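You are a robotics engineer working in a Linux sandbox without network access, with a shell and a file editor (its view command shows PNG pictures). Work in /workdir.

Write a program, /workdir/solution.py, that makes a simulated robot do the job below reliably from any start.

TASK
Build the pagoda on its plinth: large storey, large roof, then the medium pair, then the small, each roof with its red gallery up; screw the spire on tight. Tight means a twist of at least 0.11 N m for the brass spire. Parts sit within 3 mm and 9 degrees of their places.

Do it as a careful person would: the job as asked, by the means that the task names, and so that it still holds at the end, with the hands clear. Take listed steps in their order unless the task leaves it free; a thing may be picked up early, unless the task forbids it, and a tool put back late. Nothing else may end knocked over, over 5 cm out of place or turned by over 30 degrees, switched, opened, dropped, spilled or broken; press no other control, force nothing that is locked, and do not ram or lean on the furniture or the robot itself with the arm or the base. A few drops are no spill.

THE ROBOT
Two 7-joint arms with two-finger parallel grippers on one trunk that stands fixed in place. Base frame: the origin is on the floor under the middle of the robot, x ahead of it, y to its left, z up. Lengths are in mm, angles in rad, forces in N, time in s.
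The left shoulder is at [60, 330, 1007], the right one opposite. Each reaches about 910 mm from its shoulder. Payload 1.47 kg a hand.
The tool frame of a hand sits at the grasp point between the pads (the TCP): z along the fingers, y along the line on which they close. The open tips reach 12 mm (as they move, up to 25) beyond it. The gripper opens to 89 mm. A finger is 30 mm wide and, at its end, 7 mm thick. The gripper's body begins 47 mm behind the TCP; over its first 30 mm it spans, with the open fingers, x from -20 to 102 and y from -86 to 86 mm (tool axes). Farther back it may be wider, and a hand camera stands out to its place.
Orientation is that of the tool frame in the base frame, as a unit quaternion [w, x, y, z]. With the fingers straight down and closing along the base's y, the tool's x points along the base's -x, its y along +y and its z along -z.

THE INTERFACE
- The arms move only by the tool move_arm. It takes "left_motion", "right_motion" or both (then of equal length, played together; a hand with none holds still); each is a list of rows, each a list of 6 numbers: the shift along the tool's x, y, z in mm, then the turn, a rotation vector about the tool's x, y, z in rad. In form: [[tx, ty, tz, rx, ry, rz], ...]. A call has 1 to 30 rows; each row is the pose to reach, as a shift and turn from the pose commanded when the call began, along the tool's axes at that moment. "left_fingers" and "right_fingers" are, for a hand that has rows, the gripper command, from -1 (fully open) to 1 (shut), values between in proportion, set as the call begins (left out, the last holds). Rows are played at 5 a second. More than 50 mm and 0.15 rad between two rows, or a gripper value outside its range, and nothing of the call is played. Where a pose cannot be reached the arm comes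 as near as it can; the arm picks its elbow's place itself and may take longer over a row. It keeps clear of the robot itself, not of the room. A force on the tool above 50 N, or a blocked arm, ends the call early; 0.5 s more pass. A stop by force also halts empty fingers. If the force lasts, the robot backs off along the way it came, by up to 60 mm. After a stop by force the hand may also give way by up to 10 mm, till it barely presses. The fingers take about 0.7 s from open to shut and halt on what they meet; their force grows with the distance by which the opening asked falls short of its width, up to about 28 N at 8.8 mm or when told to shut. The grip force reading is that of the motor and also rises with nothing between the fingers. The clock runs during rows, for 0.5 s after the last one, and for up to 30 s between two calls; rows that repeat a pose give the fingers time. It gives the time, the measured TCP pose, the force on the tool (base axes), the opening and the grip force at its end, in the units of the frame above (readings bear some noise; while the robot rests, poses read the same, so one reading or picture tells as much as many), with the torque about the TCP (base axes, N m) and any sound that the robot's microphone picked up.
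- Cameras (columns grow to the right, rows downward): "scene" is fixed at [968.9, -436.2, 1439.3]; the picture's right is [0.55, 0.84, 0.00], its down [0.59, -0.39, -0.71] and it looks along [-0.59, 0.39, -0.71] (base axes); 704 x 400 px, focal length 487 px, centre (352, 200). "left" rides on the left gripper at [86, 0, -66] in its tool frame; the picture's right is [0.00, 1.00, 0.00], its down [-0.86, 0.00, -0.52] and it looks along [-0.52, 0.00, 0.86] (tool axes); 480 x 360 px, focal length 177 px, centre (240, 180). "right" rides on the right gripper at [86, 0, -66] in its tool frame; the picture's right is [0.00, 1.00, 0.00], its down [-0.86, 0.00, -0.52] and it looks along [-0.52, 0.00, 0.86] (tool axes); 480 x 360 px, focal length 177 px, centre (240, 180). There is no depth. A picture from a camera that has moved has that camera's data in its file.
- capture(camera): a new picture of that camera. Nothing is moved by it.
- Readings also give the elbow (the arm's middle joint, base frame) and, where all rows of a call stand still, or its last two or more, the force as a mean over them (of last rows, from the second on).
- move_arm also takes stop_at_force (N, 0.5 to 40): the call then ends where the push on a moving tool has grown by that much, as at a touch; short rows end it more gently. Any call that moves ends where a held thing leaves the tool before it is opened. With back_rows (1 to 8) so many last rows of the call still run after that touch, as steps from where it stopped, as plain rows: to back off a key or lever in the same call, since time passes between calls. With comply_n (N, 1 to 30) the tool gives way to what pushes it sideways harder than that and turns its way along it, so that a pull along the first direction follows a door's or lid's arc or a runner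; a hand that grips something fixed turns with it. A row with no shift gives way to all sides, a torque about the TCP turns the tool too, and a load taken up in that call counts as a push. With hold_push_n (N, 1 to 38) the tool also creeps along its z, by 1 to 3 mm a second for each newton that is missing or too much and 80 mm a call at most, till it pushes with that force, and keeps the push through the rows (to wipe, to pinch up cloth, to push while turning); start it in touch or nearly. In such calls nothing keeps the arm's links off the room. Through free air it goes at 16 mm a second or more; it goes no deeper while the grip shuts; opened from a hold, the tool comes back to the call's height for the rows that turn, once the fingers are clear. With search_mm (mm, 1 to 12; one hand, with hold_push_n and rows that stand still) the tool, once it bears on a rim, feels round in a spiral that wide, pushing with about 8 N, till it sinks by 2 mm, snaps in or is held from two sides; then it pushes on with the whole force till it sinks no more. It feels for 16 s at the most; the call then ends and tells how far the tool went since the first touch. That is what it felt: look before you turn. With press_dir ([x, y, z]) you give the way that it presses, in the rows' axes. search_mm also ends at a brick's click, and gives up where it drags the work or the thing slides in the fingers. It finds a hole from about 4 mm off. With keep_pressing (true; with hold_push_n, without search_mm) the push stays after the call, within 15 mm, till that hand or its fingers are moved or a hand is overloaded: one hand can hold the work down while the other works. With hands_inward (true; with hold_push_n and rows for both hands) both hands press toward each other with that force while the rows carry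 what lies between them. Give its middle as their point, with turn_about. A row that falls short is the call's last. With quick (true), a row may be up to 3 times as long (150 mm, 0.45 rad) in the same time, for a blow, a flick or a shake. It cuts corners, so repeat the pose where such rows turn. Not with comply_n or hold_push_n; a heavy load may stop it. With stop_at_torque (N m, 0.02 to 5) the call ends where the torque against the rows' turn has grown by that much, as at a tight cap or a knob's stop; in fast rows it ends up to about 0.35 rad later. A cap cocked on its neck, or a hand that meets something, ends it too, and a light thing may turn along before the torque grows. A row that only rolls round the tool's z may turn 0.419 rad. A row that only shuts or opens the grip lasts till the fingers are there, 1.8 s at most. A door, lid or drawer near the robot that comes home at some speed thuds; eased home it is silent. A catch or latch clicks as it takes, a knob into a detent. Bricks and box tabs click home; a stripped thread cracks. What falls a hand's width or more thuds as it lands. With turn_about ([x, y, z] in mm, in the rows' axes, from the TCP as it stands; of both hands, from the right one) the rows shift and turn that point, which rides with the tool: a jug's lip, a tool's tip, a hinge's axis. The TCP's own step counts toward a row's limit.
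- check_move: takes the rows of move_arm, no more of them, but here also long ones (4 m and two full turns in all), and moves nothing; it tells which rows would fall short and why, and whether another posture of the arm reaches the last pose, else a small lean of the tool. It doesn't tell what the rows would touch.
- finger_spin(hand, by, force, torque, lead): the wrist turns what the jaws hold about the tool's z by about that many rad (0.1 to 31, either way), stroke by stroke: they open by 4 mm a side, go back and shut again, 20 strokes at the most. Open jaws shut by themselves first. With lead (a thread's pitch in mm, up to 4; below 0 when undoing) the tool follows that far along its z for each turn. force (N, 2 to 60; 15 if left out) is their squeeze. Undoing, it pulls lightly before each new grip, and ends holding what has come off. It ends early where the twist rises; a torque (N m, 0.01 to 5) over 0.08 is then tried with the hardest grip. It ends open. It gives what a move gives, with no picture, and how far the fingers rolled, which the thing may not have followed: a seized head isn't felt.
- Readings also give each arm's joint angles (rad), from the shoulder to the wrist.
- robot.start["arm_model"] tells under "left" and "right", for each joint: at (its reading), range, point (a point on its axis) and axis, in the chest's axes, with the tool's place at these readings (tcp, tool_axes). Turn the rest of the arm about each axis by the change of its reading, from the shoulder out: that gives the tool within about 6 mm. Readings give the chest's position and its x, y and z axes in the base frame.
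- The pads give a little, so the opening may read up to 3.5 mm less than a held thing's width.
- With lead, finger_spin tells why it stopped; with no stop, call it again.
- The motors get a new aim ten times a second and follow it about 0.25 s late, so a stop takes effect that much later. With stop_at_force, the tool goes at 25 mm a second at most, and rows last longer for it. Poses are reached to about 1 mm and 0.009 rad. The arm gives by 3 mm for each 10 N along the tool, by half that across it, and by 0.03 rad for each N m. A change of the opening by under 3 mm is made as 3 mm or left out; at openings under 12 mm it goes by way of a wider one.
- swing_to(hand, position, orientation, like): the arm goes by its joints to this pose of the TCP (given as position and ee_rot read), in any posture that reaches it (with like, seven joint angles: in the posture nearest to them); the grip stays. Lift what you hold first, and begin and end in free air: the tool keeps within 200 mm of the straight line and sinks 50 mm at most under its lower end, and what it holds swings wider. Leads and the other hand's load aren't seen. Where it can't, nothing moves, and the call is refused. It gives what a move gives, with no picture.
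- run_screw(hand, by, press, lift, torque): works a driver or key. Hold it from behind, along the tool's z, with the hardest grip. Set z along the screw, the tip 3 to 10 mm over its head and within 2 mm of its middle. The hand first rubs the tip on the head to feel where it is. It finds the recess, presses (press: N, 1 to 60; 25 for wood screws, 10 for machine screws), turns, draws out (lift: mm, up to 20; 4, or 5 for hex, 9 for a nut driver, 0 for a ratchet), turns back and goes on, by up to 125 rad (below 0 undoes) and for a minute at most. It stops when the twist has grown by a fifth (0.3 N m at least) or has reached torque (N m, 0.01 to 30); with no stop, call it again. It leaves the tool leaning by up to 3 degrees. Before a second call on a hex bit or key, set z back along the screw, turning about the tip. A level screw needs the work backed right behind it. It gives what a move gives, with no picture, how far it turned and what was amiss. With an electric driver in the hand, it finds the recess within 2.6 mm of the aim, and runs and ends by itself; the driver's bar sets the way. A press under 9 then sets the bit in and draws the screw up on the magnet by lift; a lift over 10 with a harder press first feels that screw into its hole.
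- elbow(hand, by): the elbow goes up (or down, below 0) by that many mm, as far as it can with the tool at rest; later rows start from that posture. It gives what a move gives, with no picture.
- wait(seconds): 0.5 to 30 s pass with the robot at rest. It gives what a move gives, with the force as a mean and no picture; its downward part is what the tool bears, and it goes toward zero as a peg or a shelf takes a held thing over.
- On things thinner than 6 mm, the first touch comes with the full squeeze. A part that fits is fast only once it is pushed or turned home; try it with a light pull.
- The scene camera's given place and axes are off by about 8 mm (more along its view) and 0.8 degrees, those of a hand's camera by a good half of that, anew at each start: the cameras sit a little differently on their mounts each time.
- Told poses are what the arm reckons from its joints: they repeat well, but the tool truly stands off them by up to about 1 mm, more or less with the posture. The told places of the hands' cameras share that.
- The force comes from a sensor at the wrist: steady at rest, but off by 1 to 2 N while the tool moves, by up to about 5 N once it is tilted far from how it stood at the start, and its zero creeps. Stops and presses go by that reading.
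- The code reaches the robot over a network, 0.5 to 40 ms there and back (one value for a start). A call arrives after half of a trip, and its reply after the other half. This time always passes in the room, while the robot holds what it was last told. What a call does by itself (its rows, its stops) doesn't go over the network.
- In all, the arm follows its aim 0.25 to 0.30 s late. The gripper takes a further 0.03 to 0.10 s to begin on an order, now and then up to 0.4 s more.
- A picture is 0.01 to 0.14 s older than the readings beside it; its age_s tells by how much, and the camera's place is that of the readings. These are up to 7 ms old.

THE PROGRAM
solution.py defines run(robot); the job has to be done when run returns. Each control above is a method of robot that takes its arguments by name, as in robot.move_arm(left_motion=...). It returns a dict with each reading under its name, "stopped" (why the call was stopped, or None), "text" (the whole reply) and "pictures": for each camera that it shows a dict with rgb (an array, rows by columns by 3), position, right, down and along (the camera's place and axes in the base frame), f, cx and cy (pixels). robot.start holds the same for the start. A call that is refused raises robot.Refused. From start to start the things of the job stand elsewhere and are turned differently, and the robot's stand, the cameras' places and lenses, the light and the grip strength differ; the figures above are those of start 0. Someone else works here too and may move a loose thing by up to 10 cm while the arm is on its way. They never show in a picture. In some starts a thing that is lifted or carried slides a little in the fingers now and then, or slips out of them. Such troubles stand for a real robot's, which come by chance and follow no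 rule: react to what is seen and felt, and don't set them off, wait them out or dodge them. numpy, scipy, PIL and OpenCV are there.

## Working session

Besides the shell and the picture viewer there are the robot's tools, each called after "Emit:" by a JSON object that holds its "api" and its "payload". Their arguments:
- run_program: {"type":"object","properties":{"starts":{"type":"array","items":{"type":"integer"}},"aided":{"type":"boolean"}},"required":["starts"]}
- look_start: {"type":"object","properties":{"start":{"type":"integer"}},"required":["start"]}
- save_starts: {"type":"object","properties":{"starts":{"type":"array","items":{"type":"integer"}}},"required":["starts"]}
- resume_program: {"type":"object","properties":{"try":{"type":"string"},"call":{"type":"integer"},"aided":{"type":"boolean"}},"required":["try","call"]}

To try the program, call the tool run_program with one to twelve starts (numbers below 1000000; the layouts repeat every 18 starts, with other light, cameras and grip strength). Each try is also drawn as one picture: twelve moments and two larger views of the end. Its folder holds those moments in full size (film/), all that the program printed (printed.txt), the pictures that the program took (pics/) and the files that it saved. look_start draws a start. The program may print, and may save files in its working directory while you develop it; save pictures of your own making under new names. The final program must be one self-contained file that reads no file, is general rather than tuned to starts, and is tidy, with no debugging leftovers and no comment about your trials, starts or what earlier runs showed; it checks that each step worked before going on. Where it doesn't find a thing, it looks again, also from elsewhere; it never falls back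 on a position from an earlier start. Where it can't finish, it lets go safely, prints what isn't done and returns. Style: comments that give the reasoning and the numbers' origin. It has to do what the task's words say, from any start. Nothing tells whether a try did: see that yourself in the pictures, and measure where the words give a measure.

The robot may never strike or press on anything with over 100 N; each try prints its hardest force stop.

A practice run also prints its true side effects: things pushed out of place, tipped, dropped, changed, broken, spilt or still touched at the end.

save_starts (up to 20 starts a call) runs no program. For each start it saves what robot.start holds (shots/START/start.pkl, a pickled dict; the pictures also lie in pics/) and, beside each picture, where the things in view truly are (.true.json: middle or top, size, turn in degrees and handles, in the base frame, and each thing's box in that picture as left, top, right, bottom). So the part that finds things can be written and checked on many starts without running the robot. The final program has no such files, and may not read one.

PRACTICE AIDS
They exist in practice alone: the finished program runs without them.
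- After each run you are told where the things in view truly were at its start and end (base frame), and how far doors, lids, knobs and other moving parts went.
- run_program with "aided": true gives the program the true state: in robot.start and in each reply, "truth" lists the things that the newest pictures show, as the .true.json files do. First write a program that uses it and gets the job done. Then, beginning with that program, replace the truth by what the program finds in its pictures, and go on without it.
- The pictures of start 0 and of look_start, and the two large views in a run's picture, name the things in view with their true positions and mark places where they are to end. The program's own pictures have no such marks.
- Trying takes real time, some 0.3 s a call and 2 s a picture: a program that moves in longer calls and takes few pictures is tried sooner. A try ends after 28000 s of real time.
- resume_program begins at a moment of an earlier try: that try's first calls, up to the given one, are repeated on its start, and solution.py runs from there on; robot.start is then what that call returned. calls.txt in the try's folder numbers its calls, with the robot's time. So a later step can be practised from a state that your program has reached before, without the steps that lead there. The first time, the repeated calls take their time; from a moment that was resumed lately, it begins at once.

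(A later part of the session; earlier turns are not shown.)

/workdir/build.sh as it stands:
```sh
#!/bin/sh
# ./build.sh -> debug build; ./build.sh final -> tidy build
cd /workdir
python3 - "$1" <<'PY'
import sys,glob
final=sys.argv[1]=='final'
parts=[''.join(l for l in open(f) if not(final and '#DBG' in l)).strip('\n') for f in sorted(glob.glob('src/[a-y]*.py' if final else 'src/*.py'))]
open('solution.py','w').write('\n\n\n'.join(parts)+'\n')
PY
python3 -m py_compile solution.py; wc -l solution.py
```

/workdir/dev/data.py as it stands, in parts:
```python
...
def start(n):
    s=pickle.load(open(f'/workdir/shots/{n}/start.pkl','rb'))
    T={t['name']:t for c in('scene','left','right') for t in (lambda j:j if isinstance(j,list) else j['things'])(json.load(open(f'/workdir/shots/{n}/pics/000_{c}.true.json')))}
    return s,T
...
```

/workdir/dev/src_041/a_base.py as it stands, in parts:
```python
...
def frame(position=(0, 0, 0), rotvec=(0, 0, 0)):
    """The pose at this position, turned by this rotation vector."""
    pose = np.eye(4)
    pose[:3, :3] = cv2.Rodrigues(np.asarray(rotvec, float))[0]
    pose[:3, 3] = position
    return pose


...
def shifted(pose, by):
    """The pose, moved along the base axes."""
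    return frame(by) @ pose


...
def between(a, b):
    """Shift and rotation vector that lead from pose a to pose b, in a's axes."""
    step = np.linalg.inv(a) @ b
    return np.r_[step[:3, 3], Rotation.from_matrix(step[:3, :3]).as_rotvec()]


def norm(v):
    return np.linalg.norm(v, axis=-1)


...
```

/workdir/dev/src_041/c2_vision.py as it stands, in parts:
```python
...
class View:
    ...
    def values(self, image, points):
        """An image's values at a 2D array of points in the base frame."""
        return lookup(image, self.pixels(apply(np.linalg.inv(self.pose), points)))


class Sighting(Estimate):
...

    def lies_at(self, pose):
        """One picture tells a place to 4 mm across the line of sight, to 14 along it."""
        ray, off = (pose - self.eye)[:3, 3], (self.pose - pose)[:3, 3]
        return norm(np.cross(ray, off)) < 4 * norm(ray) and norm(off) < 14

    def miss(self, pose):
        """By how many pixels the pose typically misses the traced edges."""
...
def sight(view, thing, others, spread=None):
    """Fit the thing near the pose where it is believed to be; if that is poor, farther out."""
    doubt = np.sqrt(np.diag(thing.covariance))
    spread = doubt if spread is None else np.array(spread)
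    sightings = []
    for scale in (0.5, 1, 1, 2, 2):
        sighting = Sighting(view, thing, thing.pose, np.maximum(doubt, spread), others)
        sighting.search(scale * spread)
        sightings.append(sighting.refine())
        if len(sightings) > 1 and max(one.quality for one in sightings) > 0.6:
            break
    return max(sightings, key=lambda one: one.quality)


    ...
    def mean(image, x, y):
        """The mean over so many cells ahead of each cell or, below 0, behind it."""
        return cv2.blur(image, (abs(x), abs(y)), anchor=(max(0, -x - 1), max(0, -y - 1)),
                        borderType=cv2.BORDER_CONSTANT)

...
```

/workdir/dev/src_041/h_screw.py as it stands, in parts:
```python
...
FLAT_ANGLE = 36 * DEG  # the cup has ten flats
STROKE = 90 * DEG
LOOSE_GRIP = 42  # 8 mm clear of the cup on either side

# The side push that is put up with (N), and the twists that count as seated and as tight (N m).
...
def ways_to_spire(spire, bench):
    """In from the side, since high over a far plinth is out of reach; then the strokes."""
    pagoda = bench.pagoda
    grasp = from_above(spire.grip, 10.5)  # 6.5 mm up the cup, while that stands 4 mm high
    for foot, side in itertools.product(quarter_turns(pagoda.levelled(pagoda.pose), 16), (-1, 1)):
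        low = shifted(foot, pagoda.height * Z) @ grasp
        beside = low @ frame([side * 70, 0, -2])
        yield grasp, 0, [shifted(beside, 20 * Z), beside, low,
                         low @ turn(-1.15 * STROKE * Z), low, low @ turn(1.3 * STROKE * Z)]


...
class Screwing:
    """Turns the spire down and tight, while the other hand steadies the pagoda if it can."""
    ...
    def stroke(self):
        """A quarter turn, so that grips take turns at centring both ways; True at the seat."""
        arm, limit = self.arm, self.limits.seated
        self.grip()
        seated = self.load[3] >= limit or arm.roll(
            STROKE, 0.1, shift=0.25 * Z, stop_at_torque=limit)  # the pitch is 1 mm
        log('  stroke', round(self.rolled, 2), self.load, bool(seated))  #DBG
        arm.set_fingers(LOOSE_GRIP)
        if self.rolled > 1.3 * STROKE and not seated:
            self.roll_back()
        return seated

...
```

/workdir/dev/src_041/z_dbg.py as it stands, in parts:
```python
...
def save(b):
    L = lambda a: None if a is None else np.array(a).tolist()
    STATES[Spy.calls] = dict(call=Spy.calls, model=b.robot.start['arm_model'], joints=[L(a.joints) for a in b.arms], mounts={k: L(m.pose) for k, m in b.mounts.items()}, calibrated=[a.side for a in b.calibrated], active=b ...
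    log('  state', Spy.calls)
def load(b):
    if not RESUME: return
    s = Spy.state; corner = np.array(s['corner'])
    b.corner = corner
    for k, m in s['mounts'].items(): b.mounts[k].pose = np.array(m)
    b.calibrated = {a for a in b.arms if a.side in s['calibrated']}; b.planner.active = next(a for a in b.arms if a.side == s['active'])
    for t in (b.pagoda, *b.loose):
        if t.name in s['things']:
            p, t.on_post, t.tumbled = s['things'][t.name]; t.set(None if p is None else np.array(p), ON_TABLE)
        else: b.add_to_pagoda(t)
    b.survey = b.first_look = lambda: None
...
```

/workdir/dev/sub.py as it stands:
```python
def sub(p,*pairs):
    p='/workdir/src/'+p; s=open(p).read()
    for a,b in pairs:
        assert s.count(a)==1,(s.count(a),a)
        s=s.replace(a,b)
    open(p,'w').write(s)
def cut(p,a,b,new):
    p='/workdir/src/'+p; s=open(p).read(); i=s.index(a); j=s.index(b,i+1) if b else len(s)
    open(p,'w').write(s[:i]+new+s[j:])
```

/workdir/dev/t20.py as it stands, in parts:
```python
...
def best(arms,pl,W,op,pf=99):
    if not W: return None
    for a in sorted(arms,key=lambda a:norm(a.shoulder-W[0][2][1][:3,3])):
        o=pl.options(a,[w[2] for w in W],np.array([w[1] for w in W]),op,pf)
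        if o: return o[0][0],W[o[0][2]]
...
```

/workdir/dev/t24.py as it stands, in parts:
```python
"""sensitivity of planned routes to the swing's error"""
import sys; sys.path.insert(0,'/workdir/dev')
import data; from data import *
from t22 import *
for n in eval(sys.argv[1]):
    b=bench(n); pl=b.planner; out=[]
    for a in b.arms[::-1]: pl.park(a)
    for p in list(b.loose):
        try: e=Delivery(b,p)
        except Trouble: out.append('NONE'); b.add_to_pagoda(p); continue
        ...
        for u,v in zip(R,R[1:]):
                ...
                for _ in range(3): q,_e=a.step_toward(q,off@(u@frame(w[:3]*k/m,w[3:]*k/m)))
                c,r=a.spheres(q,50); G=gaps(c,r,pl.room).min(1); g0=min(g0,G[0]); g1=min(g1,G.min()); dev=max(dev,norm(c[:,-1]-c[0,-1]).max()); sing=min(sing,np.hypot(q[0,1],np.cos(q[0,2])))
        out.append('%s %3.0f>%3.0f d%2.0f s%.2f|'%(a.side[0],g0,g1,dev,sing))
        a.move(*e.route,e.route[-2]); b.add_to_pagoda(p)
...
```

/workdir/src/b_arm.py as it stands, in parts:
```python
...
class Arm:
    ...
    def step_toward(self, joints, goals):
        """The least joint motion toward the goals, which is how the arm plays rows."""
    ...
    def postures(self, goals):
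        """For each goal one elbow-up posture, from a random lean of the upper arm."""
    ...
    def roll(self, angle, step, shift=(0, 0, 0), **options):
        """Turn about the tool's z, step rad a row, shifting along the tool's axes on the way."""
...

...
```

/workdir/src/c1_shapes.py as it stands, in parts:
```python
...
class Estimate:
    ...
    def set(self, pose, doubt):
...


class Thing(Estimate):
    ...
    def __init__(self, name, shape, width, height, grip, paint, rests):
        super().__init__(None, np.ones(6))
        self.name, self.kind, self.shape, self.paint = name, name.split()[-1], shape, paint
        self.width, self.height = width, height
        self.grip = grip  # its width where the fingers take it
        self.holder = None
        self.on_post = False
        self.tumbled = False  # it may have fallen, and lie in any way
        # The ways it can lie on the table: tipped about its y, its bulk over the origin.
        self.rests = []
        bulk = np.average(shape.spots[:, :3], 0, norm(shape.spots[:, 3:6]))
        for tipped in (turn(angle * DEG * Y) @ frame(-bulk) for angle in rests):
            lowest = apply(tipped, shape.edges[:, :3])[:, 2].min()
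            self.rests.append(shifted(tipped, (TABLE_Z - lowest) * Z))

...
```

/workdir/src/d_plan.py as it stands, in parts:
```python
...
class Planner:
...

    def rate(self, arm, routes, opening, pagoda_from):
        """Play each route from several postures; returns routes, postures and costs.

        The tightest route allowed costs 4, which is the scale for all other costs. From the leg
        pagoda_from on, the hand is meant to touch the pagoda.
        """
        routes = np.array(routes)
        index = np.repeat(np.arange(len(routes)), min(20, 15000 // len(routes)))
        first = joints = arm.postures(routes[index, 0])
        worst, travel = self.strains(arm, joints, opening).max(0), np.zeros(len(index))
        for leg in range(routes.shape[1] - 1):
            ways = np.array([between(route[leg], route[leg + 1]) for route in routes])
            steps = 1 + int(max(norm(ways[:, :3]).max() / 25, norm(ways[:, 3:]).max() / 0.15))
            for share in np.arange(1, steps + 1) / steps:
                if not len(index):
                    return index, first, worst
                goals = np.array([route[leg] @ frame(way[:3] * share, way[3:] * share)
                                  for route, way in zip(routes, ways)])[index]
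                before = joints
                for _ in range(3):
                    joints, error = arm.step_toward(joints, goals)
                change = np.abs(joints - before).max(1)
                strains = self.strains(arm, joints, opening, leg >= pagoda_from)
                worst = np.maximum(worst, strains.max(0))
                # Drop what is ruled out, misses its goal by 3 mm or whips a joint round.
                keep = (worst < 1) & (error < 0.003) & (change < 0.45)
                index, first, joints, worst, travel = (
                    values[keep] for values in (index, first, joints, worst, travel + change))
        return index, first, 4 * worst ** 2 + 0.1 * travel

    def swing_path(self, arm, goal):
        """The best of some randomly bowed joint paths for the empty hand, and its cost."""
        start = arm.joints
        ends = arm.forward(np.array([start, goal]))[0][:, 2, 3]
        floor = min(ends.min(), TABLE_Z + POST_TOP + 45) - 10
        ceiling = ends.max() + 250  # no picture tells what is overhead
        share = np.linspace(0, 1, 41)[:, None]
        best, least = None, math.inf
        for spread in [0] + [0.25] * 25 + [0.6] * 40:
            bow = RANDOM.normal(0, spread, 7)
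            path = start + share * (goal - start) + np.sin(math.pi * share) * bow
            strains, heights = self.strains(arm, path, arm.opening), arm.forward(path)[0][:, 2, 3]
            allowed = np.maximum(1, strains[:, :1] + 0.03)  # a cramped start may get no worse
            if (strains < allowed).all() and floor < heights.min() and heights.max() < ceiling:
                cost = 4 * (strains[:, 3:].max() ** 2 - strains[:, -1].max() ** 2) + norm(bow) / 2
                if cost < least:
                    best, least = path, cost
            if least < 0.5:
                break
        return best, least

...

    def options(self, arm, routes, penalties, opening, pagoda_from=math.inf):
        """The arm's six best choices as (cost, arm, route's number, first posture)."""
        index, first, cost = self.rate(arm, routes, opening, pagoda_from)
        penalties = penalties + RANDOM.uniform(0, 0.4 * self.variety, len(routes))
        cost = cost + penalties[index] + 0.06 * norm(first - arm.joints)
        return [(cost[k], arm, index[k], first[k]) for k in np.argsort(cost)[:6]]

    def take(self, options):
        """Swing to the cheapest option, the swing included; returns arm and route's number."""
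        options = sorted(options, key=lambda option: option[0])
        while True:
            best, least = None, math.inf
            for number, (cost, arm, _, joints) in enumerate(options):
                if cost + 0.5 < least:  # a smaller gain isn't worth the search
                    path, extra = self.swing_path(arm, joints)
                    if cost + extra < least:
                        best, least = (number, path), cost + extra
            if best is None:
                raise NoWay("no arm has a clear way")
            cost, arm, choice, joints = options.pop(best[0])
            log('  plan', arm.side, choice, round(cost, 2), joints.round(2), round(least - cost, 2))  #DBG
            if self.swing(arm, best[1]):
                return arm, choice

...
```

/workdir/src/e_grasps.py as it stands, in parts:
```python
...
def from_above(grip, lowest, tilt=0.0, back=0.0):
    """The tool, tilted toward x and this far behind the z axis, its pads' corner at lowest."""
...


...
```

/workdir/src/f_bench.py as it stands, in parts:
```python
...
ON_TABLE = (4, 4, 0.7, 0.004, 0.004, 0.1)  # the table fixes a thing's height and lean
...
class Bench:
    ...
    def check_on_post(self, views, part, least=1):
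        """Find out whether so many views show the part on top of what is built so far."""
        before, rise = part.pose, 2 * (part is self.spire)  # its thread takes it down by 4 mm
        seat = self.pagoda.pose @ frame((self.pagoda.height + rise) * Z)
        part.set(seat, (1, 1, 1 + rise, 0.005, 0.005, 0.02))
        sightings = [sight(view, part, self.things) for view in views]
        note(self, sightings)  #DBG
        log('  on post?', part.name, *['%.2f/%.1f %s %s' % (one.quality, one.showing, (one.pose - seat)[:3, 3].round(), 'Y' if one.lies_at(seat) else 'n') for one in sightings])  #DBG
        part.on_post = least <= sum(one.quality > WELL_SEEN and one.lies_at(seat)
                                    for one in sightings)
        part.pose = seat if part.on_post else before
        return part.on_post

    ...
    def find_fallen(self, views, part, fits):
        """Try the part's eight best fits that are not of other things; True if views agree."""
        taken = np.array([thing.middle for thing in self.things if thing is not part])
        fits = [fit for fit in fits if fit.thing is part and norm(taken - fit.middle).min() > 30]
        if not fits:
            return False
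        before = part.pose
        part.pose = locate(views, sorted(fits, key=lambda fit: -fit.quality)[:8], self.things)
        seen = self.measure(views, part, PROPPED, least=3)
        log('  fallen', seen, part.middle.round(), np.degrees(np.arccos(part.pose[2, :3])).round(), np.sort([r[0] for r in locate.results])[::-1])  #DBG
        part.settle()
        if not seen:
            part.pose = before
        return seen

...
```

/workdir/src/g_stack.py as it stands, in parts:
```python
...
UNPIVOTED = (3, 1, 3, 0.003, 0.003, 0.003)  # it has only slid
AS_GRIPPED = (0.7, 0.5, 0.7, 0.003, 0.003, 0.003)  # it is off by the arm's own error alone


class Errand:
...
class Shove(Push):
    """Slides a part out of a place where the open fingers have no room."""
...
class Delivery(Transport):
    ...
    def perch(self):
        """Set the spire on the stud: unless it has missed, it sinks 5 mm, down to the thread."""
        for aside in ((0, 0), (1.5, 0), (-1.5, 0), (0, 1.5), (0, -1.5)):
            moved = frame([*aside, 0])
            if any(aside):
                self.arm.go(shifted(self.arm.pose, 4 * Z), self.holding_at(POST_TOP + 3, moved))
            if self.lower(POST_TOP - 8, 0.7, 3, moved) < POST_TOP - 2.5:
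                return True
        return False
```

```bash
cd /workdir && for d in runs/041* runs/035*; do grep -h "on post? spire" $d/log.txt | cut -c26-100 | tr '\n' '|' | cut -c1-250; echo; done; grep -E "^(38[6-9]|39[0-5]) " runs/041_start109/log.txt | cut -c1-200; grep -h "    grip" runs/04[1]*/log.txt runs/035*/log.txt | awk '{print $4}' | sort -n | uniq -c
```

```text
 0.57/0.8 [-0. -2. -2.] Y 0.56/1.0 [-0.  1.  2.] Y| 0.64/1.0 [-1.  1.  2.] Y 0.00/1.0 [ 3. -5. -1.] n| 0.60/0.9 [-1.  0. -3.] Y 0.00/0.8 [ 2. -1. -6.] n|

 0.68/1.0 [ 2. -0.  0.] Y 0.64/1.0 [ 0. -1.  0.] Y| 0.74/0.4 [  0.   1. -17.] n 0.55/0.9 [-4. -3. -3.] Y| 0.76/0.4 [ -0.   0. -21.] n 0.61/0.8 [-2.  1. -4.] n| 0.71/0.9 [-1. -0. -1.] Y 0.69/0.8 [ 1.  2. -4.] Y 0.54/1.0 [1. 0. 1.] Y 0.| 0.55/0.9 [ 0. 

 0.73/1.0 [-0. -0.  2.] Y 0.70/0.8 [-5. -0. -4.] Y| 0.61/1.0 [-0. -0. -4.] Y 0.70/1.0 [2. 1. 7.] Y| 0.65/1.0 [-0. -0.  2.] Y 0.64/0.8 [-2.  2. -5.] Y|

 0.60/0.9 [ 6.  1. -2.] Y 0.67/1.0 [-0. -0.  3.] Y| 0.69/1.0 [ 0. -0.  3.] Y 0.67/1.0 [ 1. -0.  4.] Y| 0.70/1.0 [0. 0. 0.] Y 0.69/0.7 [-5. -0. -9.] Y|

 0.62/0.9 [ 3. -5. -1.] Y 0.69/1.0 [-2.  1. -0.] Y| 0.63/1.0 [ 0. -1.  2.] Y 0.49/0.8 [-6.  3. -9.] Y| 0.63/1.0 [-1. -0. -1.] Y 0.25/0.8 [-2. -1. -6.] Y|

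 0.56/1.0 [1. 1. 0.] Y 0.69/1.0 [ 0. -1.  0.] Y| 0.67/1.0 [-0. -1.  6.] Y 0.72/1.0 [-1. -5. -1.] Y| 0.60/1.0 [0. 0. 0.] Y 0.71/0.9 [-0.  0. -2.] Y|

 0.51/0.8 [-4.  4.  0.] Y 0.75/1.0 [-0. -3.  1.] Y| 0.66/1.0 [ 0. -1.  2.] Y 0.72/1.0 [-0. -2.  2.] Y| 0.65/0.9 [ 1. -0. -2.] Y 0.70/0.8 [ 0. -2. -3.] Y|

 0.78/1.0 [-0.  1.  3.] Y 0.59/1.0 [ 1. -2.  2.] Y| 0.64/0.9 [-1. -1. -5.] Y 0.52/1.0 [-1. -1.  3.] Y| 0.65/1.0 [-1.  0.  2.] Y 0.58/1.0 [1. 5. 3.] Y|

 0.61/1.0 [1. 1. 1.] Y 0.69/1.0 [2. 1. 6.] Y| 0.69/1.0 [-1.  1. -0.] Y 0.70/1.0 [-2.  1. -1.] Y| 0.74/0.9 [-1.  1. -6.] Y 0.62/1.0 [ 1. -0.  4.] Y|


 0.76/1.0 [1. 0. 1.] Y 0.78/1.0 [ 1. -0.  3.] Y| 0.71/1.0 [-1. -1.  4.] Y 0.77/1.0 [-0. -1.  4.] Y| 0.71/1.0 [-1. -0.  1.] Y 0.73/1.0 [-1. -1. -1.] Y|

 0.62/1.0 [ 1. -0.  1.] Y 0.66/1.0 [ 0. -1.  0.] Y| 0.77/1.0 [ 0. -0.  5.] Y 0.53/1.0 [-1. -1.  1.] Y| 0.77/1.0 [-0. -0.  1.] Y 0.46/1.0 [ 0.  2. -0.] Y|

 0.02/1.0 [-0.  2.  9.] Y 0.03/1.0 [ 2. -1.  2.] Y 0.04/1.0 [-8.  2.  7.] n| 0.03/0.8 [ -2.   0. -13.] n 0.01/0.5 [  4.   3. -21.] n 0.05/0.4 [ -5.  -1| 0.62/1.0 [ 2. -1.  0.] Y 0.74/0.8 [-6. -0. -7.] Y| 0.65/0.8 [-2.  1. -4.] Y 0.71/0.8 [-4. -1. -1.

 0.48/0.8 [ 2. -2.  3.] Y 0.69/1.0 [-0.  0.  2.] Y| 0.76/1.0 [ 0. -1. -1.] Y 0.70/0.8 [-3.  1. -3.] Y| 0.69/0.9 [-1. -1. -4.] Y 0.67/0.7 [ -6.   4. -12.] Y|

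 0.74/1.0 [ 1. -1.  1.] Y 0.68/0.8 [-3.  0. -3.] Y| 0.72/1.0 [-1.  0. -1.] Y 0.72/0.8 [-4.  1. -3.] Y| 0.63/1.0 [1. 0. 3.] Y 0.62/1.0 [ 1. -0.  0.] Y|

 0.61/0.9 [ 4.  1. -1.] Y 0.61/1.0 [ 3. -2.  1.] Y| 0.71/0.8 [-0. -0. -9.] Y 0.64/1.0 [-1. -1.  1.] Y| 0.68/1.0 [-0. -0.  1.] Y 0.65/1.0 [-1.  1. -1.] Y|

 0.61/1.0 [ 2. -3. -1.] Y 0.67/1.0 [-1.  1. -0.] Y| 0.53/1.0 [-0. -1.  3.] Y 0.65/1.0 [-0. -0.  2.] Y| 0.61/0.9 [-0. -1. -1.] Y 0.67/1.0 [ 4. -1.  6.] Y|


 0.42/0.8 [ 0. -4.  4.] Y 0.50/1.0 [1. 5. 4.] Y| 0.63/1.0 [-1.  0.  4.] Y 0.65/1.0 [-0.  2.  3.] Y| 0.67/1.0 [-1.  0.  3.] Y 0.56/0.8 [-0. -5. -6.] Y|


 0.67/0.9 [ 1. -5. -1.] Y 0.71/0.8 [-4. -4. -4.] Y| 0.83/1.0 [0. 0. 6.] Y 0.75/0.9 [-2. -2. -1.] Y| 0.75/1.0 [ 0. -0.  2.] Y 0.75/0.8 [ 0.  0. -3.] Y|

 0.62/0.7 [0. 2. 1.] Y 0.60/0.8 [-4.  3. -8.] Y| 0.63/1.0 [ 0. -1.  3.] Y 0.00/1.0 [-1.  0.  1.] Y| 0.57/1.0 [ 0. -0. -0.] Y 0.01/0.8 [-2.  2. -8.] Y|

 0.46/0.8 [1. 1. 2.] Y 0.64/1.0 [-1.  2.  0.] Y| 0.69/1.0 [-1. -0.  1.] Y 0.00/1.0 [-2. -0.  7.] n| 0.71/0.9 [-1. -0. -2.] Y 0.00/1.0 [-3.  2.  1.] Y|

 0.52/0.8 [-2.  2.  1.] Y 0.69/1.0 [1. 0. 1.] Y| 0.73/1.0 [-0. -0.  2.] Y 0.70/1.0 [3. 2. 6.] Y| 0.75/0.9 [-0. -0. -2.] Y 0.66/0.8 [-1. -1. -2.] Y|

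386  708   STEADY 68.0 [1.4 2.  0.6]
391  715   plan left 3 0.28 [ 0.05 -0.91 -0.43  2.35 -0.34  1.65  0.44] 0.41
395  722 TROUBLE the spire is not where it should be
     49 24.7
    107 24.8
     23 24.9
      8 25.1
     18 25.2
      4 25.3
     11 25.5
     23 25.6
     12 25.7
     19 25.8
     65 25.9
     67 26.0
     45 26.1
```

```bash
cd /workdir && sed -n 385,391p runs/041_start109/calls.txt && cat > solution.py <<'E'
def run(robot):
    s = robot.start
    print({k[6:]: s[k] for k in s if k.startswith('right_')}, s.get('stopped'))
    robot.capture(camera='right')
E
```

```text
385 705.5 s move_arm
386 707.5 s move_arm
387 708.5 s wait
388 709.9 s move_arm
389 711.5 s move_arm
390 712.8 s move_arm
391 715.1 s move_arm
```

Emit:
{"api": "resume_program", "payload": {"try": "041_start109", "call": 388}}

```text
start 109: the program ran to its end; ended at 710 s after 1 calls; force stops 0; side effects: pagoda roof small is still touched; pagoda spire is still touched; picture: runs/044_start109/film.png
truly, at the start (base frame, mm): pagoda plinth middle [682.0, -41.0, 853.0], turned -89.0 degrees; large pagoda storey middle [566.0, -204.0, 776.0], turned -93.0 degrees; large pagoda roof middle [671.0, 123.0, 772.0], turned -109.0 degrees; medium pagoda storey middle [654.0, 226.0, 774.0], turned 91.0 degrees; medium pagoda roof middle [668.0, -186.0, 772.0], turned -96.0 degrees; small pagoda storey middle [551.0, -277.0, 772.0], turned 83.0 degrees; small pagoda roof middle [560.0, -53.0, 772.0], turned -118.0 degrees; brass spire middle [551.0, 53.0, 769.0], turned 117.0 degrees; recipe card middle [795.0, 210.0, 761.0], turned -86.0 degrees
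truly, at the end (base frame, mm): pagoda plinth middle [682.0, -42.0, 853.0], turned -90.0 degrees; large pagoda storey middle [682.0, -42.0, 798.0], turned 0.0 degrees; large pagoda roof middle [682.0, -42.0, 825.0], turned -90.0 degrees; medium pagoda storey middle [682.0, -42.0, 851.0], turned 1.0 degrees; medium pagoda roof middle [682.0, -42.0, 876.0], turned -90.0 degrees; small pagoda storey middle [682.0, -42.0, 900.0], turned 179.0 degrees; small pagoda roof middle [682.0, -42.0, 924.0], turned -89.0 degrees; brass spire middle [682.0, -42.0, 970.0], turned -138.0 degrees; new paperback middle [808.0, 42.0, 782.0], turned -97.0 degrees; cassette middle [795.0, -130.0, 764.0], turned -100.0 degrees; paperback book middle [805.0, 40.0, 768.0], turned -84.0 degrees; right bench drawer middle [689.0, 35.0, 645.0], slid to 0.0 (shut 0.0, open 320.0); disc player play key middle [925.0, -115.0, 801.0], slid to -0.0 (shut 0.0, open 2.0); cassette middle [790.0, -260.0, 764.0], turned -82.0 degrees; disc player skip key middle [925.0, -144.0, 801.0], slid to -0.0 (shut 0.0, open 2.0); disc player open catch middle [950.0, -120.0, 807.0], slid to -0.0 (shut 0.0, open 6.0)
truly, parts that move: right bench drawer slides from 0 (shut) to 320 (open) mm: 0 at the start, 0 to 0 on the way, 0 at the end; disc player play key slides from 0 (shut) to 2 (open) mm: -0 at the start, -0 to -0 on the way, -0 at the end; radio volume dial turns from 0 (shut) to 270 (open) degrees: 0 at the start, 0 to 0 on the way, 0 at the end; radio rewind key slides from 0 (shut) to 2 (open) mm: -0 at the start, -0 to -0 on the way, -0 at the end; eject key slides from 0 (shut) to 8 (open) mm: -0 at the start, -0 to -0 on the way, -0 at the end; disc player skip key slides from 0 (shut) to 2 (open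) mm: -0 at the start, -0 to -0 on the way, -0 at the end; disc player open catch slides from 0 (shut) to 6 (open) mm: -0 at the start, -0 to -0 on the way, -0 at the end; radio play key slides from 0 (shut) to 2 (open) mm: -0 at the start, -0 to -0 on the way, -0 at the end
{'position': [682.6, -42.5, 974.4], 'ee_rot': [0.002, 0.925, 0.38, 0.002], 'contact_force': [1.3, -0.6, 3.5], 'mean force': [0.79, -0.44, 2.53], 'torque': [0.0, -0.05, -0.02], 'width': 20.0, 'grip_force': 27.6, 'joint angles': [0.419, 0.942, 0.045, 0.609, -0.04, 1.587, -0.335], 'elbow': [304.0, -218.9, 1136.9]} None
```

```bash
cd /workdir && python3 - <<'E'
import sys; sys.path.insert(0,'dev')
from sub import *
sub('c1_shapes.py',('''        self.on_post = False
''','''        self.on_post = False
        self.standoff = 0  # how far it stands over its seat there
'''))
sub('c2_vision.py',('''    def lies_at(self, pose):
        """One picture tells a place to 4 mm across the line of sight, to 14 along it."""
        ray, off = (pose - self.eye)[:3, 3], (self.pose - pose)[:3, 3]
        return norm(np.cross(ray, off)) < 4 * norm(ray) and norm(off) < 14
''','''    def lies_at(self, pose):
        """One picture tells a place to 14 mm along the line of sight, and better across it."""
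        ray, off = (pose - self.eye)[:3, 3], (self.pose - pose)[:3, 3]
        across = 8 if self.thing.kind == "spire" else 4  # a spire has few level edges
        return norm(np.cross(ray, off)) < across * norm(ray) and norm(off) < 14
'''),
('''        if len(sightings) > 1 and max(one.quality for one in sightings) > 0.6:
            break
    return max(sightings, key=lambda one: one.quality)
''','''        best = max(sightings, key=lambda one: one.quality * one.showing)  # hiding mustn't pay
        if len(sightings) > 1 and best.quality > 0.6:
            break
    return best
'''))
sub('f_bench.py',('''        before, rise = part.pose, 2 * (part is self.spire)  # its thread takes it down by 4 mm
        seat = self.pagoda.pose @ frame((self.pagoda.height + rise) * Z)
        part.set(seat, (1, 1, 1 + rise, 0.005, 0.005, 0.02))
''','''        before = part.pose
        seat = self.pagoda.pose @ frame((self.pagoda.height + part.standoff) * Z)
        part.set(seat, (1, 1, 1 + (part is self.spire), 0.005, 0.005, 0.02))
'''))
sub('g_stack.py',('''< POST_TOP - 2.5:
                return True''','''< POST_TOP - 2.5:
                self.part.standoff = THREAD_TRAVEL
                return True'''),
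('''AS_GRIPPED = (0.7, 0.5, 0.7, 0.003, 0.003, 0.003)  # it is off by the arm's own error alone
''','''AS_GRIPPED = (0.7, 0.5, 0.7, 0.003, 0.003, 0.003)  # it is off by the arm's own error alone
THREAD_TRAVEL = 4  # from where the spire perches on the stud to its seat
'''))
sub('h_screw.py',('''    grasp = from_above(spire.grip, 10.5)  # 6.5 mm up the cup, while that stands 4 mm high
''','''    grasp = from_above(spire.grip, 6.5)  # half way up the cup
'''),
('''        low = shifted(foot, pagoda.height * Z) @ grasp''','''        low = shifted(foot, (pagoda.height + spire.standoff) * Z) @ grasp'''),
('''STROKE = 90 * DEG
''','''STROKE = 90 * DEG
FEED = 0.25  # in a stroke, as the pitch is 1 mm
'''),
('''        seated = self.load[3] >= limit or arm.roll(
            STROKE, 0.1, shift=0.25 * Z, stop_at_torque=limit)  # the pitch is 1 mm
''','''        seated = self.load[3] >= limit or arm.roll(STROKE, 0.1, FEED * Z, stop_at_torque=limit)
        self.spire.standoff = max(0, self.spire.standoff - FEED)
'''))
sub('z_dbg.py',("t.on_post, t.tumbled) for t in","t.on_post, t.tumbled) for t in"),("t.set(None if p is None else np.array(p), ON_TABLE)","t.set(None if p is None else np.array(p), ON_TABLE); t.standoff = 4 * t.on_post"))
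E
cat dev/inj1.py dev/inj2.py; sed -i 's/sing=min(sing,np.hypot(q\[0,1\],np.cos(q\[0,2\])))/sing=min(sing,np.hypot(q[0,5],np.cos(q[0,4])),np.hypot(q[0,1],q[0,5]))/' dev/t24.py; sed -i "s/^        out.append('%s %3.0f/        if dev>35: print(a.joints,q[0],q[norm(c[:,-1]-c[0,-1]).argmax()])\n&/" dev/t24.py; OMP_NUM_THREADS=1 timeout 570 python3 dev/t24.py "range(9,18)"
```

```text
_run2 = run
def run(robot):
    g = np.random.default_rng(int(abs(robot.start['left_position'][0]) * 10))
    for t in make_things()[1:]: INJECT[t.name] = ['mid' if t.kind == 'spire' else g.choice(['tip', 'tip', 'mid'])]
    Screwing.run = lambda s: None
    _run2(robot)
_ways, _attempt, DONE = ways_to_spots, attempt, set()
def ways_to_spots(part, bench, spots):
    for w in _ways(part, bench, spots):
        if part in DONE or abs(w[2][2][2, 1]) > 0.2: yield w
def attempt(errand, bench, part):
    if part not in DONE:
        try: r = Relay(bench, part)
        finally: DONE.add(part)
        r.run()
    _attempt(errand, bench, part)
Screwing.run = lambda s: None
 9 l 204>200 d 9 s0.63| l 193>189 d10 s0.60| l 206>201 d 7 s0.64| r  31> 28 d 9 s0.39| r  44> 37 d12 s1.13| r 166>162 d11 s0.90| l 249>245 d14 s0.67|
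[0.02 0.04 0.3  1.89 0.09 1.33 0.68] [-0.9   1.5   1.56  2.29  0.89  0.08 -2.41] [-0.9   1.35  1.54  2.25  1.21  0.18 -2.63]
10 l 128>121 d 7 s0.63| l 266>263 d 6 s0.60| l 289>286 d 5 s0.62| l  73> 69 d 7 s0.84| r  74> 69 d13 s1.05| r 131>127 d 6 s0.48| l 303>299 d48 s0.62|
11 l 160>157 d 8 s0.43| l 247>239 d 7 s0.29| l 292>285 d10 s1.15| l 133>129 d 8 s0.55| r  41> 38 d26 s0.25| l 286>279 d 9 s0.24| l 314>308 d13 s0.63|
12 l  84> 79 d17 s1.03| l 280>275 d 9 s1.05| l 150>145 d 8 s0.23| l  98> 97 d 6 s0.31| l  26> 23 d18 s0.67| l 287>279 d 8 s1.17| l 317>311 d10 s0.61|
13 l 140>138 d 7 s0.58| l 248>239 d 7 s0.31| l 248>242 d 6 s0.43| l 112>110 d 9 s0.68| r  46> 43 d 7 s0.84| l 251>250 d 7 s0.27| l 177>174 d 7 s0.68|
14 l 393>389 d 9 s0.77| l 377>374 d13 s1.10| l 400>395 d10 s0.22| l 139>136 d13 s1.31| l 191>185 d13 s1.35| l  48> 42 d12 s1.18| l 408>405 d 7 s0.43|
[-0.28 -0.39  0.13  2.31  0.13  1.36  0.47] [-1.14  0.83  1.34  2.33  1.52  0.7  -2.72] [-1.03  0.57  1.17  2.34  1.64  0.95 -2.71]
15 l  72> 65 d10 s0.34| l 153>150 d 7 s1.46| l 162>158 d 5 s0.28| l  93> 88 d 9 s0.76| l  51> 46 d 7 s1.05| l 279>277 d 8 s0.59| l 318>314 d121 s0.67|
16 l 120>117 d 7 s0.33| l 284>278 d 7 s0.83| l 306>303 d 7 s0.87| l  68> 64 d10 s0.93| l  63> 58 d 8 s0.80| l 291>286 d 9 s0.00| l  65> 61 d12 s1.18|
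```

```bash
cd /workdir && python3 - <<'E'
import sys; sys.path.insert(0,'dev')
from sub import *
cut('d_plan.py','    def rate(self','    def swing_path(','''    def rate(self, arm, routes, index, joints, opening, pagoda_from):
        """The cost of playing, from each posture, the route that the index names for it.

        The tightest route allowed costs 4, which is the scale for all other costs. From the leg
        pagoda_from on, the hand is meant to touch the pagoda.
        """
        costs, alive = np.full(len(index), math.inf), np.arange(len(index))
        worst = travel = np.zeros(len(index))
        for leg in range(routes.shape[1] - 1):
            ways = np.array([between(route[leg], route[leg + 1]) for route in routes])
            steps = 1 + int(max(norm(ways[:, :3]).max() / 25, norm(ways[:, 3:]).max() / 0.15))
            for share in np.arange(min(leg, 1), steps + 1) / steps:
                goals = np.array([route[leg] @ frame(way[:3] * share, way[3:] * share)
                                  for route, way in zip(routes, ways)])[index[alive]]
                before = joints
                for _ in range(3):
                    joints, error = arm.step_toward(joints, goals)
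                change = np.abs(joints - before).max(1)
                strains = self.strains(arm, joints, opening, leg >= pagoda_from)
                worst = np.maximum(worst, strains.max(0))
                # Drop what is ruled out, misses its goal by 3 mm or whips a joint round.
                keep = (worst < 1) & (error < 0.003) & (change < 0.45)
                if not keep.any():
                    return costs
                alive, joints, worst, travel = (
                    values[keep] for values in (alive, joints, worst, travel + change))
        costs[alive] = 4 * worst ** 2 + 0.1 * travel
        return costs

''')
cut('d_plan.py','    def options(self','    def take(','''    def options(self, arm, routes, penalties, opening, pagoda_from=math.inf):
        """The arm's six best choices as (cost, arm, route's number, first posture)."""
        routes = np.array(routes)
        index = np.repeat(np.arange(len(routes)), min(20, 15000 // len(routes)))
        joints = arm.postures(routes[index, 0])
        penalties = penalties + RANDOM.uniform(0, 0.4 * self.variety, len(routes))
        extra = penalties[index] + 0.06 * norm(joints - arm.joints)
        costs = self.rate(arm, routes, index, joints, opening, pagoda_from) + extra
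        best = [k for k in np.argsort(costs)[:24] if costs[k] < math.inf]
        if not best:
            return []
        # A swing ends some 0.03 rad off, and on some routes the elbow drifts far from such a
        # start. So the best are played eight times more, and each failure adds about 1.
        index, joints, extra = index[best], joints[best], extra[best]
        again = np.repeat(np.arange(len(best)), 8)
        costs = self.rate(arm, routes[index], again, RANDOM.normal(joints[again], 0.03),
                          opening, pagoda_from)
        costs = np.minimum(costs, 12).reshape(-1, 8).mean(1) + extra
        return [(costs[k], arm, index[k], joints[k]) for k in np.argsort(costs)[:6]]

''')
E
(OMP_NUM_THREADS=1 timeout 570 python3 dev/t24.py "range(9)" > /tmp/a.txt 2>&1 &  OMP_NUM_THREADS=1 timeout 570 python3 dev/t24.py "range(9,18)"; wait; cat /tmp/a.txt)
```

```text
 9 l 204>199 d11 s0.63| l 193>188 d 7 s0.62| l 206>203 d 6 s0.61| r  29> 25 d 9 s0.39| r  44> 41 d12 s1.13| r 170>166 d 6 s0.89| l 249>245 d11 s0.67|
10 l 128>118 d11 s0.63| l 266>261 d 7 s0.60| l 289>281 d 7 s0.68| l  73> 68 d 7 s0.81| r  61> 56 d 6 s1.13| r 131>125 d 8 s0.48| l 303>299 d10 s0.83|
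11 l 160>155 d 6 s0.43| l 247>241 d 6 s0.29| l 292>289 d 7 s1.13| l 133>128 d 8 s0.54| r  42> 36 d13 s0.25| l 286>280 d15 s0.25| l 314>311 d13 s0.63|
12 l  84> 80 d 8 s1.04| l 280>277 d 8 s1.03| l 150>148 d 7 s0.23| l  98> 95 d 8 s0.32| l  26> 19 d12 s0.68| l 287>282 d 9 s1.14| l 317>314 d11 s0.61|
13 l 140>135 d 7 s0.60| l 248>240 d 8 s0.31| l 248>241 d 8 s0.43| l 112>107 d 8 s0.68| r  48> 47 d 7 s0.86| l 251>247 d 7 s0.25| l 177>174 d15 s0.65|
14 l 393>390 d10 s0.78| l 377>371 d17 s1.16| l 400>393 d12 s0.20| l 139>137 d15 s1.41| l 191>185 d 9 s1.39| l  48> 44 d10 s1.17| l 408>404 d13 s0.45|
[-0.34 -0.39  0.19  2.31  0.15  1.36  0.45] [-1.2   1.13  1.47  2.35  1.31  0.42 -2.66] [-1.22  1.41  1.52  2.39  0.95  0.19 -2.45]
15 l  72> 68 d 8 s0.32| l 153>148 d12 s1.50| l 162>157 d 8 s0.26| l  93> 88 d 8 s0.75| l  51> 46 d10 s1.07| l 279>274 d11 s0.59| l 318>311 d82 s0.49|
 0 r  72> 66 d 6 s0.24| r 107>101 d10 s0.32| r 134>128 d 8 s0.24| r  63> 60 d31 s1.15| r  47> 44 d 7 s0.34| r 126>122 d 7 s0.42| l 259>255 d15 s0.96|
 1 l 113>110 d 9 s0.83| l 241>236 d10 s0.77| l 241>239 d 8 s0.27| r  76> 72 d10 s0.45| r  94> 89 d10 s0.89| r 114>109 d11 s0.91| r 137>132 d12 s1.09|
 2 r  65> 61 d 8 s0.27| r 138>134 d 8 s0.30| l 274>267 d 9 s0.88| r  48> 44 d 6 s1.16| r  63> 60 d 7 s1.14| r 129>125 d10 s0.14| r  79> 75 d11 s1.33|
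 3 l 164>160 d 7 s0.21| l 225>221 d 9 s0.40| l 269>265 d 8 s1.02| l  57> 54 d10 s0.55| l 115>110 d 7 s0.78| l 225>220 d 7 s0.23| l 213>208 d17 s0.42|
 4 r  76> 72 d11 s0.64| r 140>135 d10 s0.69| l 287>282 d10 s1.16| r  33> 31 d 9 s0.89| r  22> 17 d13 s1.40| r 119>115 d11 s0.63| l 293>289 d 7 s0.66|
 5 l 115>112 d10 s0.23| l 312>308 d 8 s0.61| l 335>330 d 6 s0.80| l  69> 63 d 8 s0.33| l 132>129 d12 s0.42| l 319>312 d10 s1.12| l  75> 73 d13 s0.47|
```

```bash
cd /workdir && cat > dev/inj3.py <<'E'
_attempt, DONE = attempt, set()
def attempt(errand, bench, part):
    if part not in DONE:
        DONE.add(part)
        try:
            e = Shove(bench, part); was = part.middle
        except NoWay:
            log('RELAY no shove', part.name)
        else:
            e.run(); log('RELAY shoved', part.name, (e.route[2] - e.route[1])[:2, 3].round(), (part.middle - was).round())
    _attempt(errand, bench, part)
Screwing.run = lambda s: None
E
./build.sh && cat dev/inj3.py >> solution.py
```

```text
2152 solution.py
```

Emit:
{"api": "run_program", "payload": {"starts": [3,12,8], "aided": true}}

```text
start 3: the program ran to its end; ended at 696 s after 336 calls; force stops 0; side effects: none; picture: runs/045_start3/film.png
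truly, at the start (base frame, mm): pagoda plinth middle [582.0, -12.0, 853.0], turned -95.0 degrees; large pagoda storey middle [460.0, -108.0, 776.0], turned -98.0 degrees; large pagoda roof middle [543.0, 121.0, 772.0], turned 21.0 degrees; medium pagoda storey middle [486.0, 229.0, 774.0], turned -91.0 degrees; medium pagoda roof middle [562.0, -178.0, 772.0], turned 103.0 degrees; small pagoda storey middle [437.0, -197.0, 772.0], turned -30.0 degrees; small pagoda roof middle [471.0, -6.0, 772.0], turned -92.0 degrees; brass spire middle [558.0, 236.0, 769.0], turned -148.0 degrees; cassette middle [690.0, -210.0, 764.0], turned -82.0 degrees; new paperback middle [708.0, 92.0, 782.0], turned -97.0 degrees; cassette middle [695.0, -80.0, 764.0], turned -100.0 degrees; paperback book middle [705.0, 90.0, 768.0], turned -84.0 degrees; recipe card middle [695.0, 260.0, 761.0], turned -86.0 degrees; eject key middle [721.0, -434.0, 905.0], slid to -0.0 (shut 0.0, open 8.0); right bench drawer middle [589.0, 85.0, 645.0], slid to 0.0 (shut 0.0, open 320.0); cassette middle [780.0, -205.0, 764.0], turned -95.0 degrees
truly, at the end (base frame, mm): pagoda plinth middle [583.0, -11.0, 853.0], turned -95.0 degrees; large pagoda roof middle [583.0, -11.0, 825.0], turned 86.0 degrees; medium pagoda roof middle [583.0, -11.0, 876.0], turned 175.0 degrees; small pagoda storey middle [583.0, -11.0, 900.0], turned 175.0 degrees; small pagoda roof middle [583.0, -12.0, 924.0], turned -96.0 degrees; brass spire middle [583.0, -11.0, 975.0], turned 87.0 degrees
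truly, parts that move: eject key slides from 0 (shut) to 8 (open) mm: -0 at the start, -0 to -0 on the way, -0 at the end; right bench drawer slides from 0 (shut) to 320 (open) mm: 0 at the start, 0 to 0 on the way, 0 at the end; disc player open catch slides from 0 (shut) to 6 (open) mm: -0 at the start, -0 to -0 on the way, -0 at the end; disc player play key slides from 0 (shut) to 2 (open) mm: -0 at the start, -0 to -0 on the way, -0 at the end; disc player skip key slides from 0 (shut) to 2 (open) mm: -0 at the start, -0 to -0 on the way, -0 at the end; disc player lid turns from 0 (shut) to 100 (open) degrees: 0.1 at the start, 0.1 to 0.1 on the way, 0.1 at the end; cassette tray slides from 0 (shut) to 86 (open) mm: 0.3 at the start, 0.3 to 0.3 on the way, 0.3 at the end; radio tuning dial turns from 0 (shut) to 280 (open) degrees: 0 at the start, 0 to 0 on the way, 0 at the end
 45   78 RELAY shoved large storey [85. 23.] [76.  4.  0.]
 92  182 RELAY shoved large roof [-88.   0.] [-56.  -7.   0.]
131  268 RELAY shoved medium storey [  0. -88.] [ -1. -86.   0.]
177  360 RELAY shoved medium roof [ 85. -23.] [ 68. -22.   0.]
217  443 RELAY shoved small storey [76. 44.] [74. 27.  0.]
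260  530 RELAY shoved small roof [ 0. 88.] [11. 65.  0.]
301  612 RELAY shoved spire [ 23. -85.] [ 10. -21.   0.]
The pagoda is built and its spire is tight.
calls 336 t 695.7 cpu 210 real 880

start 12: the program ran to its end; ended at 705 s after 342 calls; force stops 0; side effects: none; picture: runs/045_start12/film.png
truly, at the start (base frame, mm): pagoda plinth middle [577.0, 120.0, 853.0], turned 87.0 degrees; large pagoda storey middle [492.0, -133.0, 776.0], turned -98.0 degrees; large pagoda roof middle [560.0, 262.0, 772.0], turned -76.0 degrees; medium pagoda storey middle [432.0, 7.0, 774.0], turned 106.0 degrees; medium pagoda roof middle [531.0, -16.0, 772.0], turned 125.0 degrees; small pagoda storey middle [594.0, -120.0, 772.0], turned -54.0 degrees; small pagoda roof middle [484.0, 392.0, 772.0], turned -125.0 degrees; brass spire middle [442.0, 152.0, 769.0], turned -20.0 degrees; recipe card middle [695.0, 360.0, 761.0], turned -86.0 degrees; new paperback middle [708.0, 192.0, 782.0], turned -97.0 degrees; paperback book middle [705.0, 190.0, 768.0], turned -84.0 degrees
truly, at the end (base frame, mm): pagoda plinth middle [576.0, 119.0, 853.0], turned 87.0 degrees; large pagoda storey middle [576.0, 119.0, 798.0], turned -1.0 degrees; large pagoda roof middle [576.0, 118.0, 825.0], turned -93.0 degrees; medium pagoda storey middle [576.0, 119.0, 851.0], turned 86.0 degrees; medium pagoda roof middle [576.0, 118.0, 876.0], turned 86.0 degrees; small pagoda storey middle [577.0, 119.0, 900.0], turned -3.0 degrees; small pagoda roof middle [577.0, 119.0, 924.0], turned -93.0 degrees; brass spire middle [576.0, 119.0, 975.0], turned 132.0 degrees
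truly, parts that move: disc player play key slides from 0 (shut) to 2 (open) mm: -0 at the start, -0 to -0 on the way, -0 at the end; disc player skip key slides from 0 (shut) to 2 (open) mm: -0 at the start, -0 to -0 on the way, -0 at the end; disc player open catch slides from 0 (shut) to 6 (open) mm: -0 at the start, -0 to -0 on the way, -0 at the end; right bench drawer slides from 0 (shut) to 320 (open) mm: 0 at the start, 0 to 0 on the way, 0 at the end; eject key slides from 0 (shut) to 8 (open) mm: -0 at the start, -0 to -0 on the way, -0 at the end; radio volume dial turns from 0 (shut) to 270 (open) degrees: 0 at the start, 0 to 0 on the way, 0 at the end; radio rewind key slides from 0 (shut) to 2 (open) mm: -0 at the start, -0 to -0 on the way, -0 at the end; radio play key slides from 0 (shut) to 2 (open) mm: -0 at the start, -0 to -0 on the way, -0 at the end
 34   63 RELAY no shove large storey
 83  156 RELAY shoved large roof [85. 23.] [67.  4.  0.]
124  247 RELAY shoved medium storey [44. 76.] [37. 77.  0.]
184  358 RELAY shoved medium roof [-85.  23.] [-73.  21.   0.]
227  455 RELAY shoved small storey [62. 62.] [55. 64.  0.]
267  539 RELAY shoved small roof [  0. -88.] [ -1. -58.  -0.]
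308  627 RELAY shoved spire [ 23. -85.] [ 18. -68.   0.]
The pagoda is built and its spire is tight.
calls 342 t 705.3 cpu 205 real 891

start 8: the program ran to its end; ended at 714 s after 343 calls; force stops 0; side effects: none; picture: runs/045_start8/film.png
truly, at the start (base frame, mm): pagoda plinth middle [567.0, -14.0, 853.0], turned -68.0 degrees; large pagoda storey middle [445.0, -134.0, 776.0], turned 82.0 degrees; large pagoda roof middle [556.0, 218.0, 772.0], turned 172.0 degrees; medium pagoda storey middle [442.0, 206.0, 774.0], turned 17.0 degrees; medium pagoda roof middle [580.0, -173.0, 772.0], turned -97.0 degrees; small pagoda storey middle [466.0, -210.0, 772.0], turned 149.0 degrees; small pagoda roof middle [437.0, -1.0, 772.0], turned -92.0 degrees; brass spire middle [459.0, 89.0, 769.0], turned -92.0 degrees; cassette middle [690.0, -210.0, 764.0], turned -82.0 degrees; cassette middle [695.0, -80.0, 764.0], turned -100.0 degrees; recipe card middle [695.0, 260.0, 761.0], turned -86.0 degrees; new paperback middle [708.0, 92.0, 782.0], turned -97.0 degrees; paperback book middle [705.0, 90.0, 768.0], turned -84.0 degrees; eject key middle [721.0, -434.0, 905.0], slid to -0.0 (shut 0.0, open 8.0); cassette middle [780.0, -205.0, 764.0], turned -95.0 degrees; right bench drawer middle [589.0, 85.0, 645.0], slid to 0.0 (shut 0.0, open 320.0)
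truly, at the end (base frame, mm): pagoda plinth middle [567.0, -14.0, 853.0], turned -67.0 degrees; large pagoda roof middle [566.0, -14.0, 825.0], turned -157.0 degrees; medium pagoda storey middle [566.0, -14.0, 851.0], turned 23.0 degrees; medium pagoda roof middle [567.0, -14.0, 876.0], turned -157.0 degrees; small pagoda storey middle [567.0, -14.0, 900.0], turned 113.0 degrees; small pagoda roof middle [567.0, -14.0, 924.0], turned -67.0 degrees; brass spire middle [567.0, -14.0, 975.0], turned 90.0 degrees; fabric mist bottle middle [610.0, -504.0, 1191.0], turned -100.0 degrees; boxed cassette middle [676.0, -552.0, 1179.0], turned 180.0 degrees
truly, parts that move: eject key slides from 0 (shut) to 8 (open) mm: -0 at the start, -0 to -0 on the way, -0 at the end; right bench drawer slides from 0 (shut) to 320 (open) mm: 0 at the start, 0 to 0 on the way, 0 at the end; disc player skip key slides from 0 (shut) to 2 (open) mm: -0 at the start, -0 to -0 on the way, -0 at the end; disc player open catch slides from 0 (shut) to 6 (open) mm: -0 at the start, -0 to -0 on the way, -0 at the end; disc player play key slides from 0 (shut) to 2 (open) mm: -0 at the start, -0 to -0 on the way, -0 at the end; radio volume dial turns from 0 (shut) to 270 (open) degrees: 0 at the start, 0 to 0 on the way, 0 at the end; radio tuning dial turns from 0 (shut) to 280 (open) degrees: 0 at the start, 0 to 0 on the way, 0 at the end; cassette tray slides from 0 (shut) to 86 (open) mm: 0.3 at the start, 0.3 to 0.3 on the way, 0.3 at the end
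 47   80 RELAY shoved large storey [62. 62.] [57. 49. -0.]
 94  189 RELAY shoved large roof [ 44. -76.] [ 29. -49.   0.]
144  298 RELAY shoved medium storey [ 85. -23.] [ 75. -28.   0.]
185  383 RELAY shoved medium roof [62. 62.] [40. 41.  0.]
227  474 RELAY shoved small storey [62. 62.] [60. 57.  0.]
271  561 RELAY shoved small roof [ 23. -85.] [ 17. -71.   0.]
311  642 RELAY shoved spire [85. 23.] [28.  3.  0.]
The pagoda is built and its spire is tight.
calls 343 t 713.7 cpu 219 real 903
```

```bash
cd /workdir && ./build.sh final && awk 'length>100' solution.py; grep -n "log(\|note(\|Spy\|inject\|DBG\|open(" solution.py; python3 -m pyflakes solution.py 2>&1 | head; cp -r src dev/src_046
```

```text
2025 solution.py
555:        red, green, blue = np.log(blur(self.rgb, 0.7) + 8).transpose(2, 0, 1)
python3.13: No module named pyflakes
```

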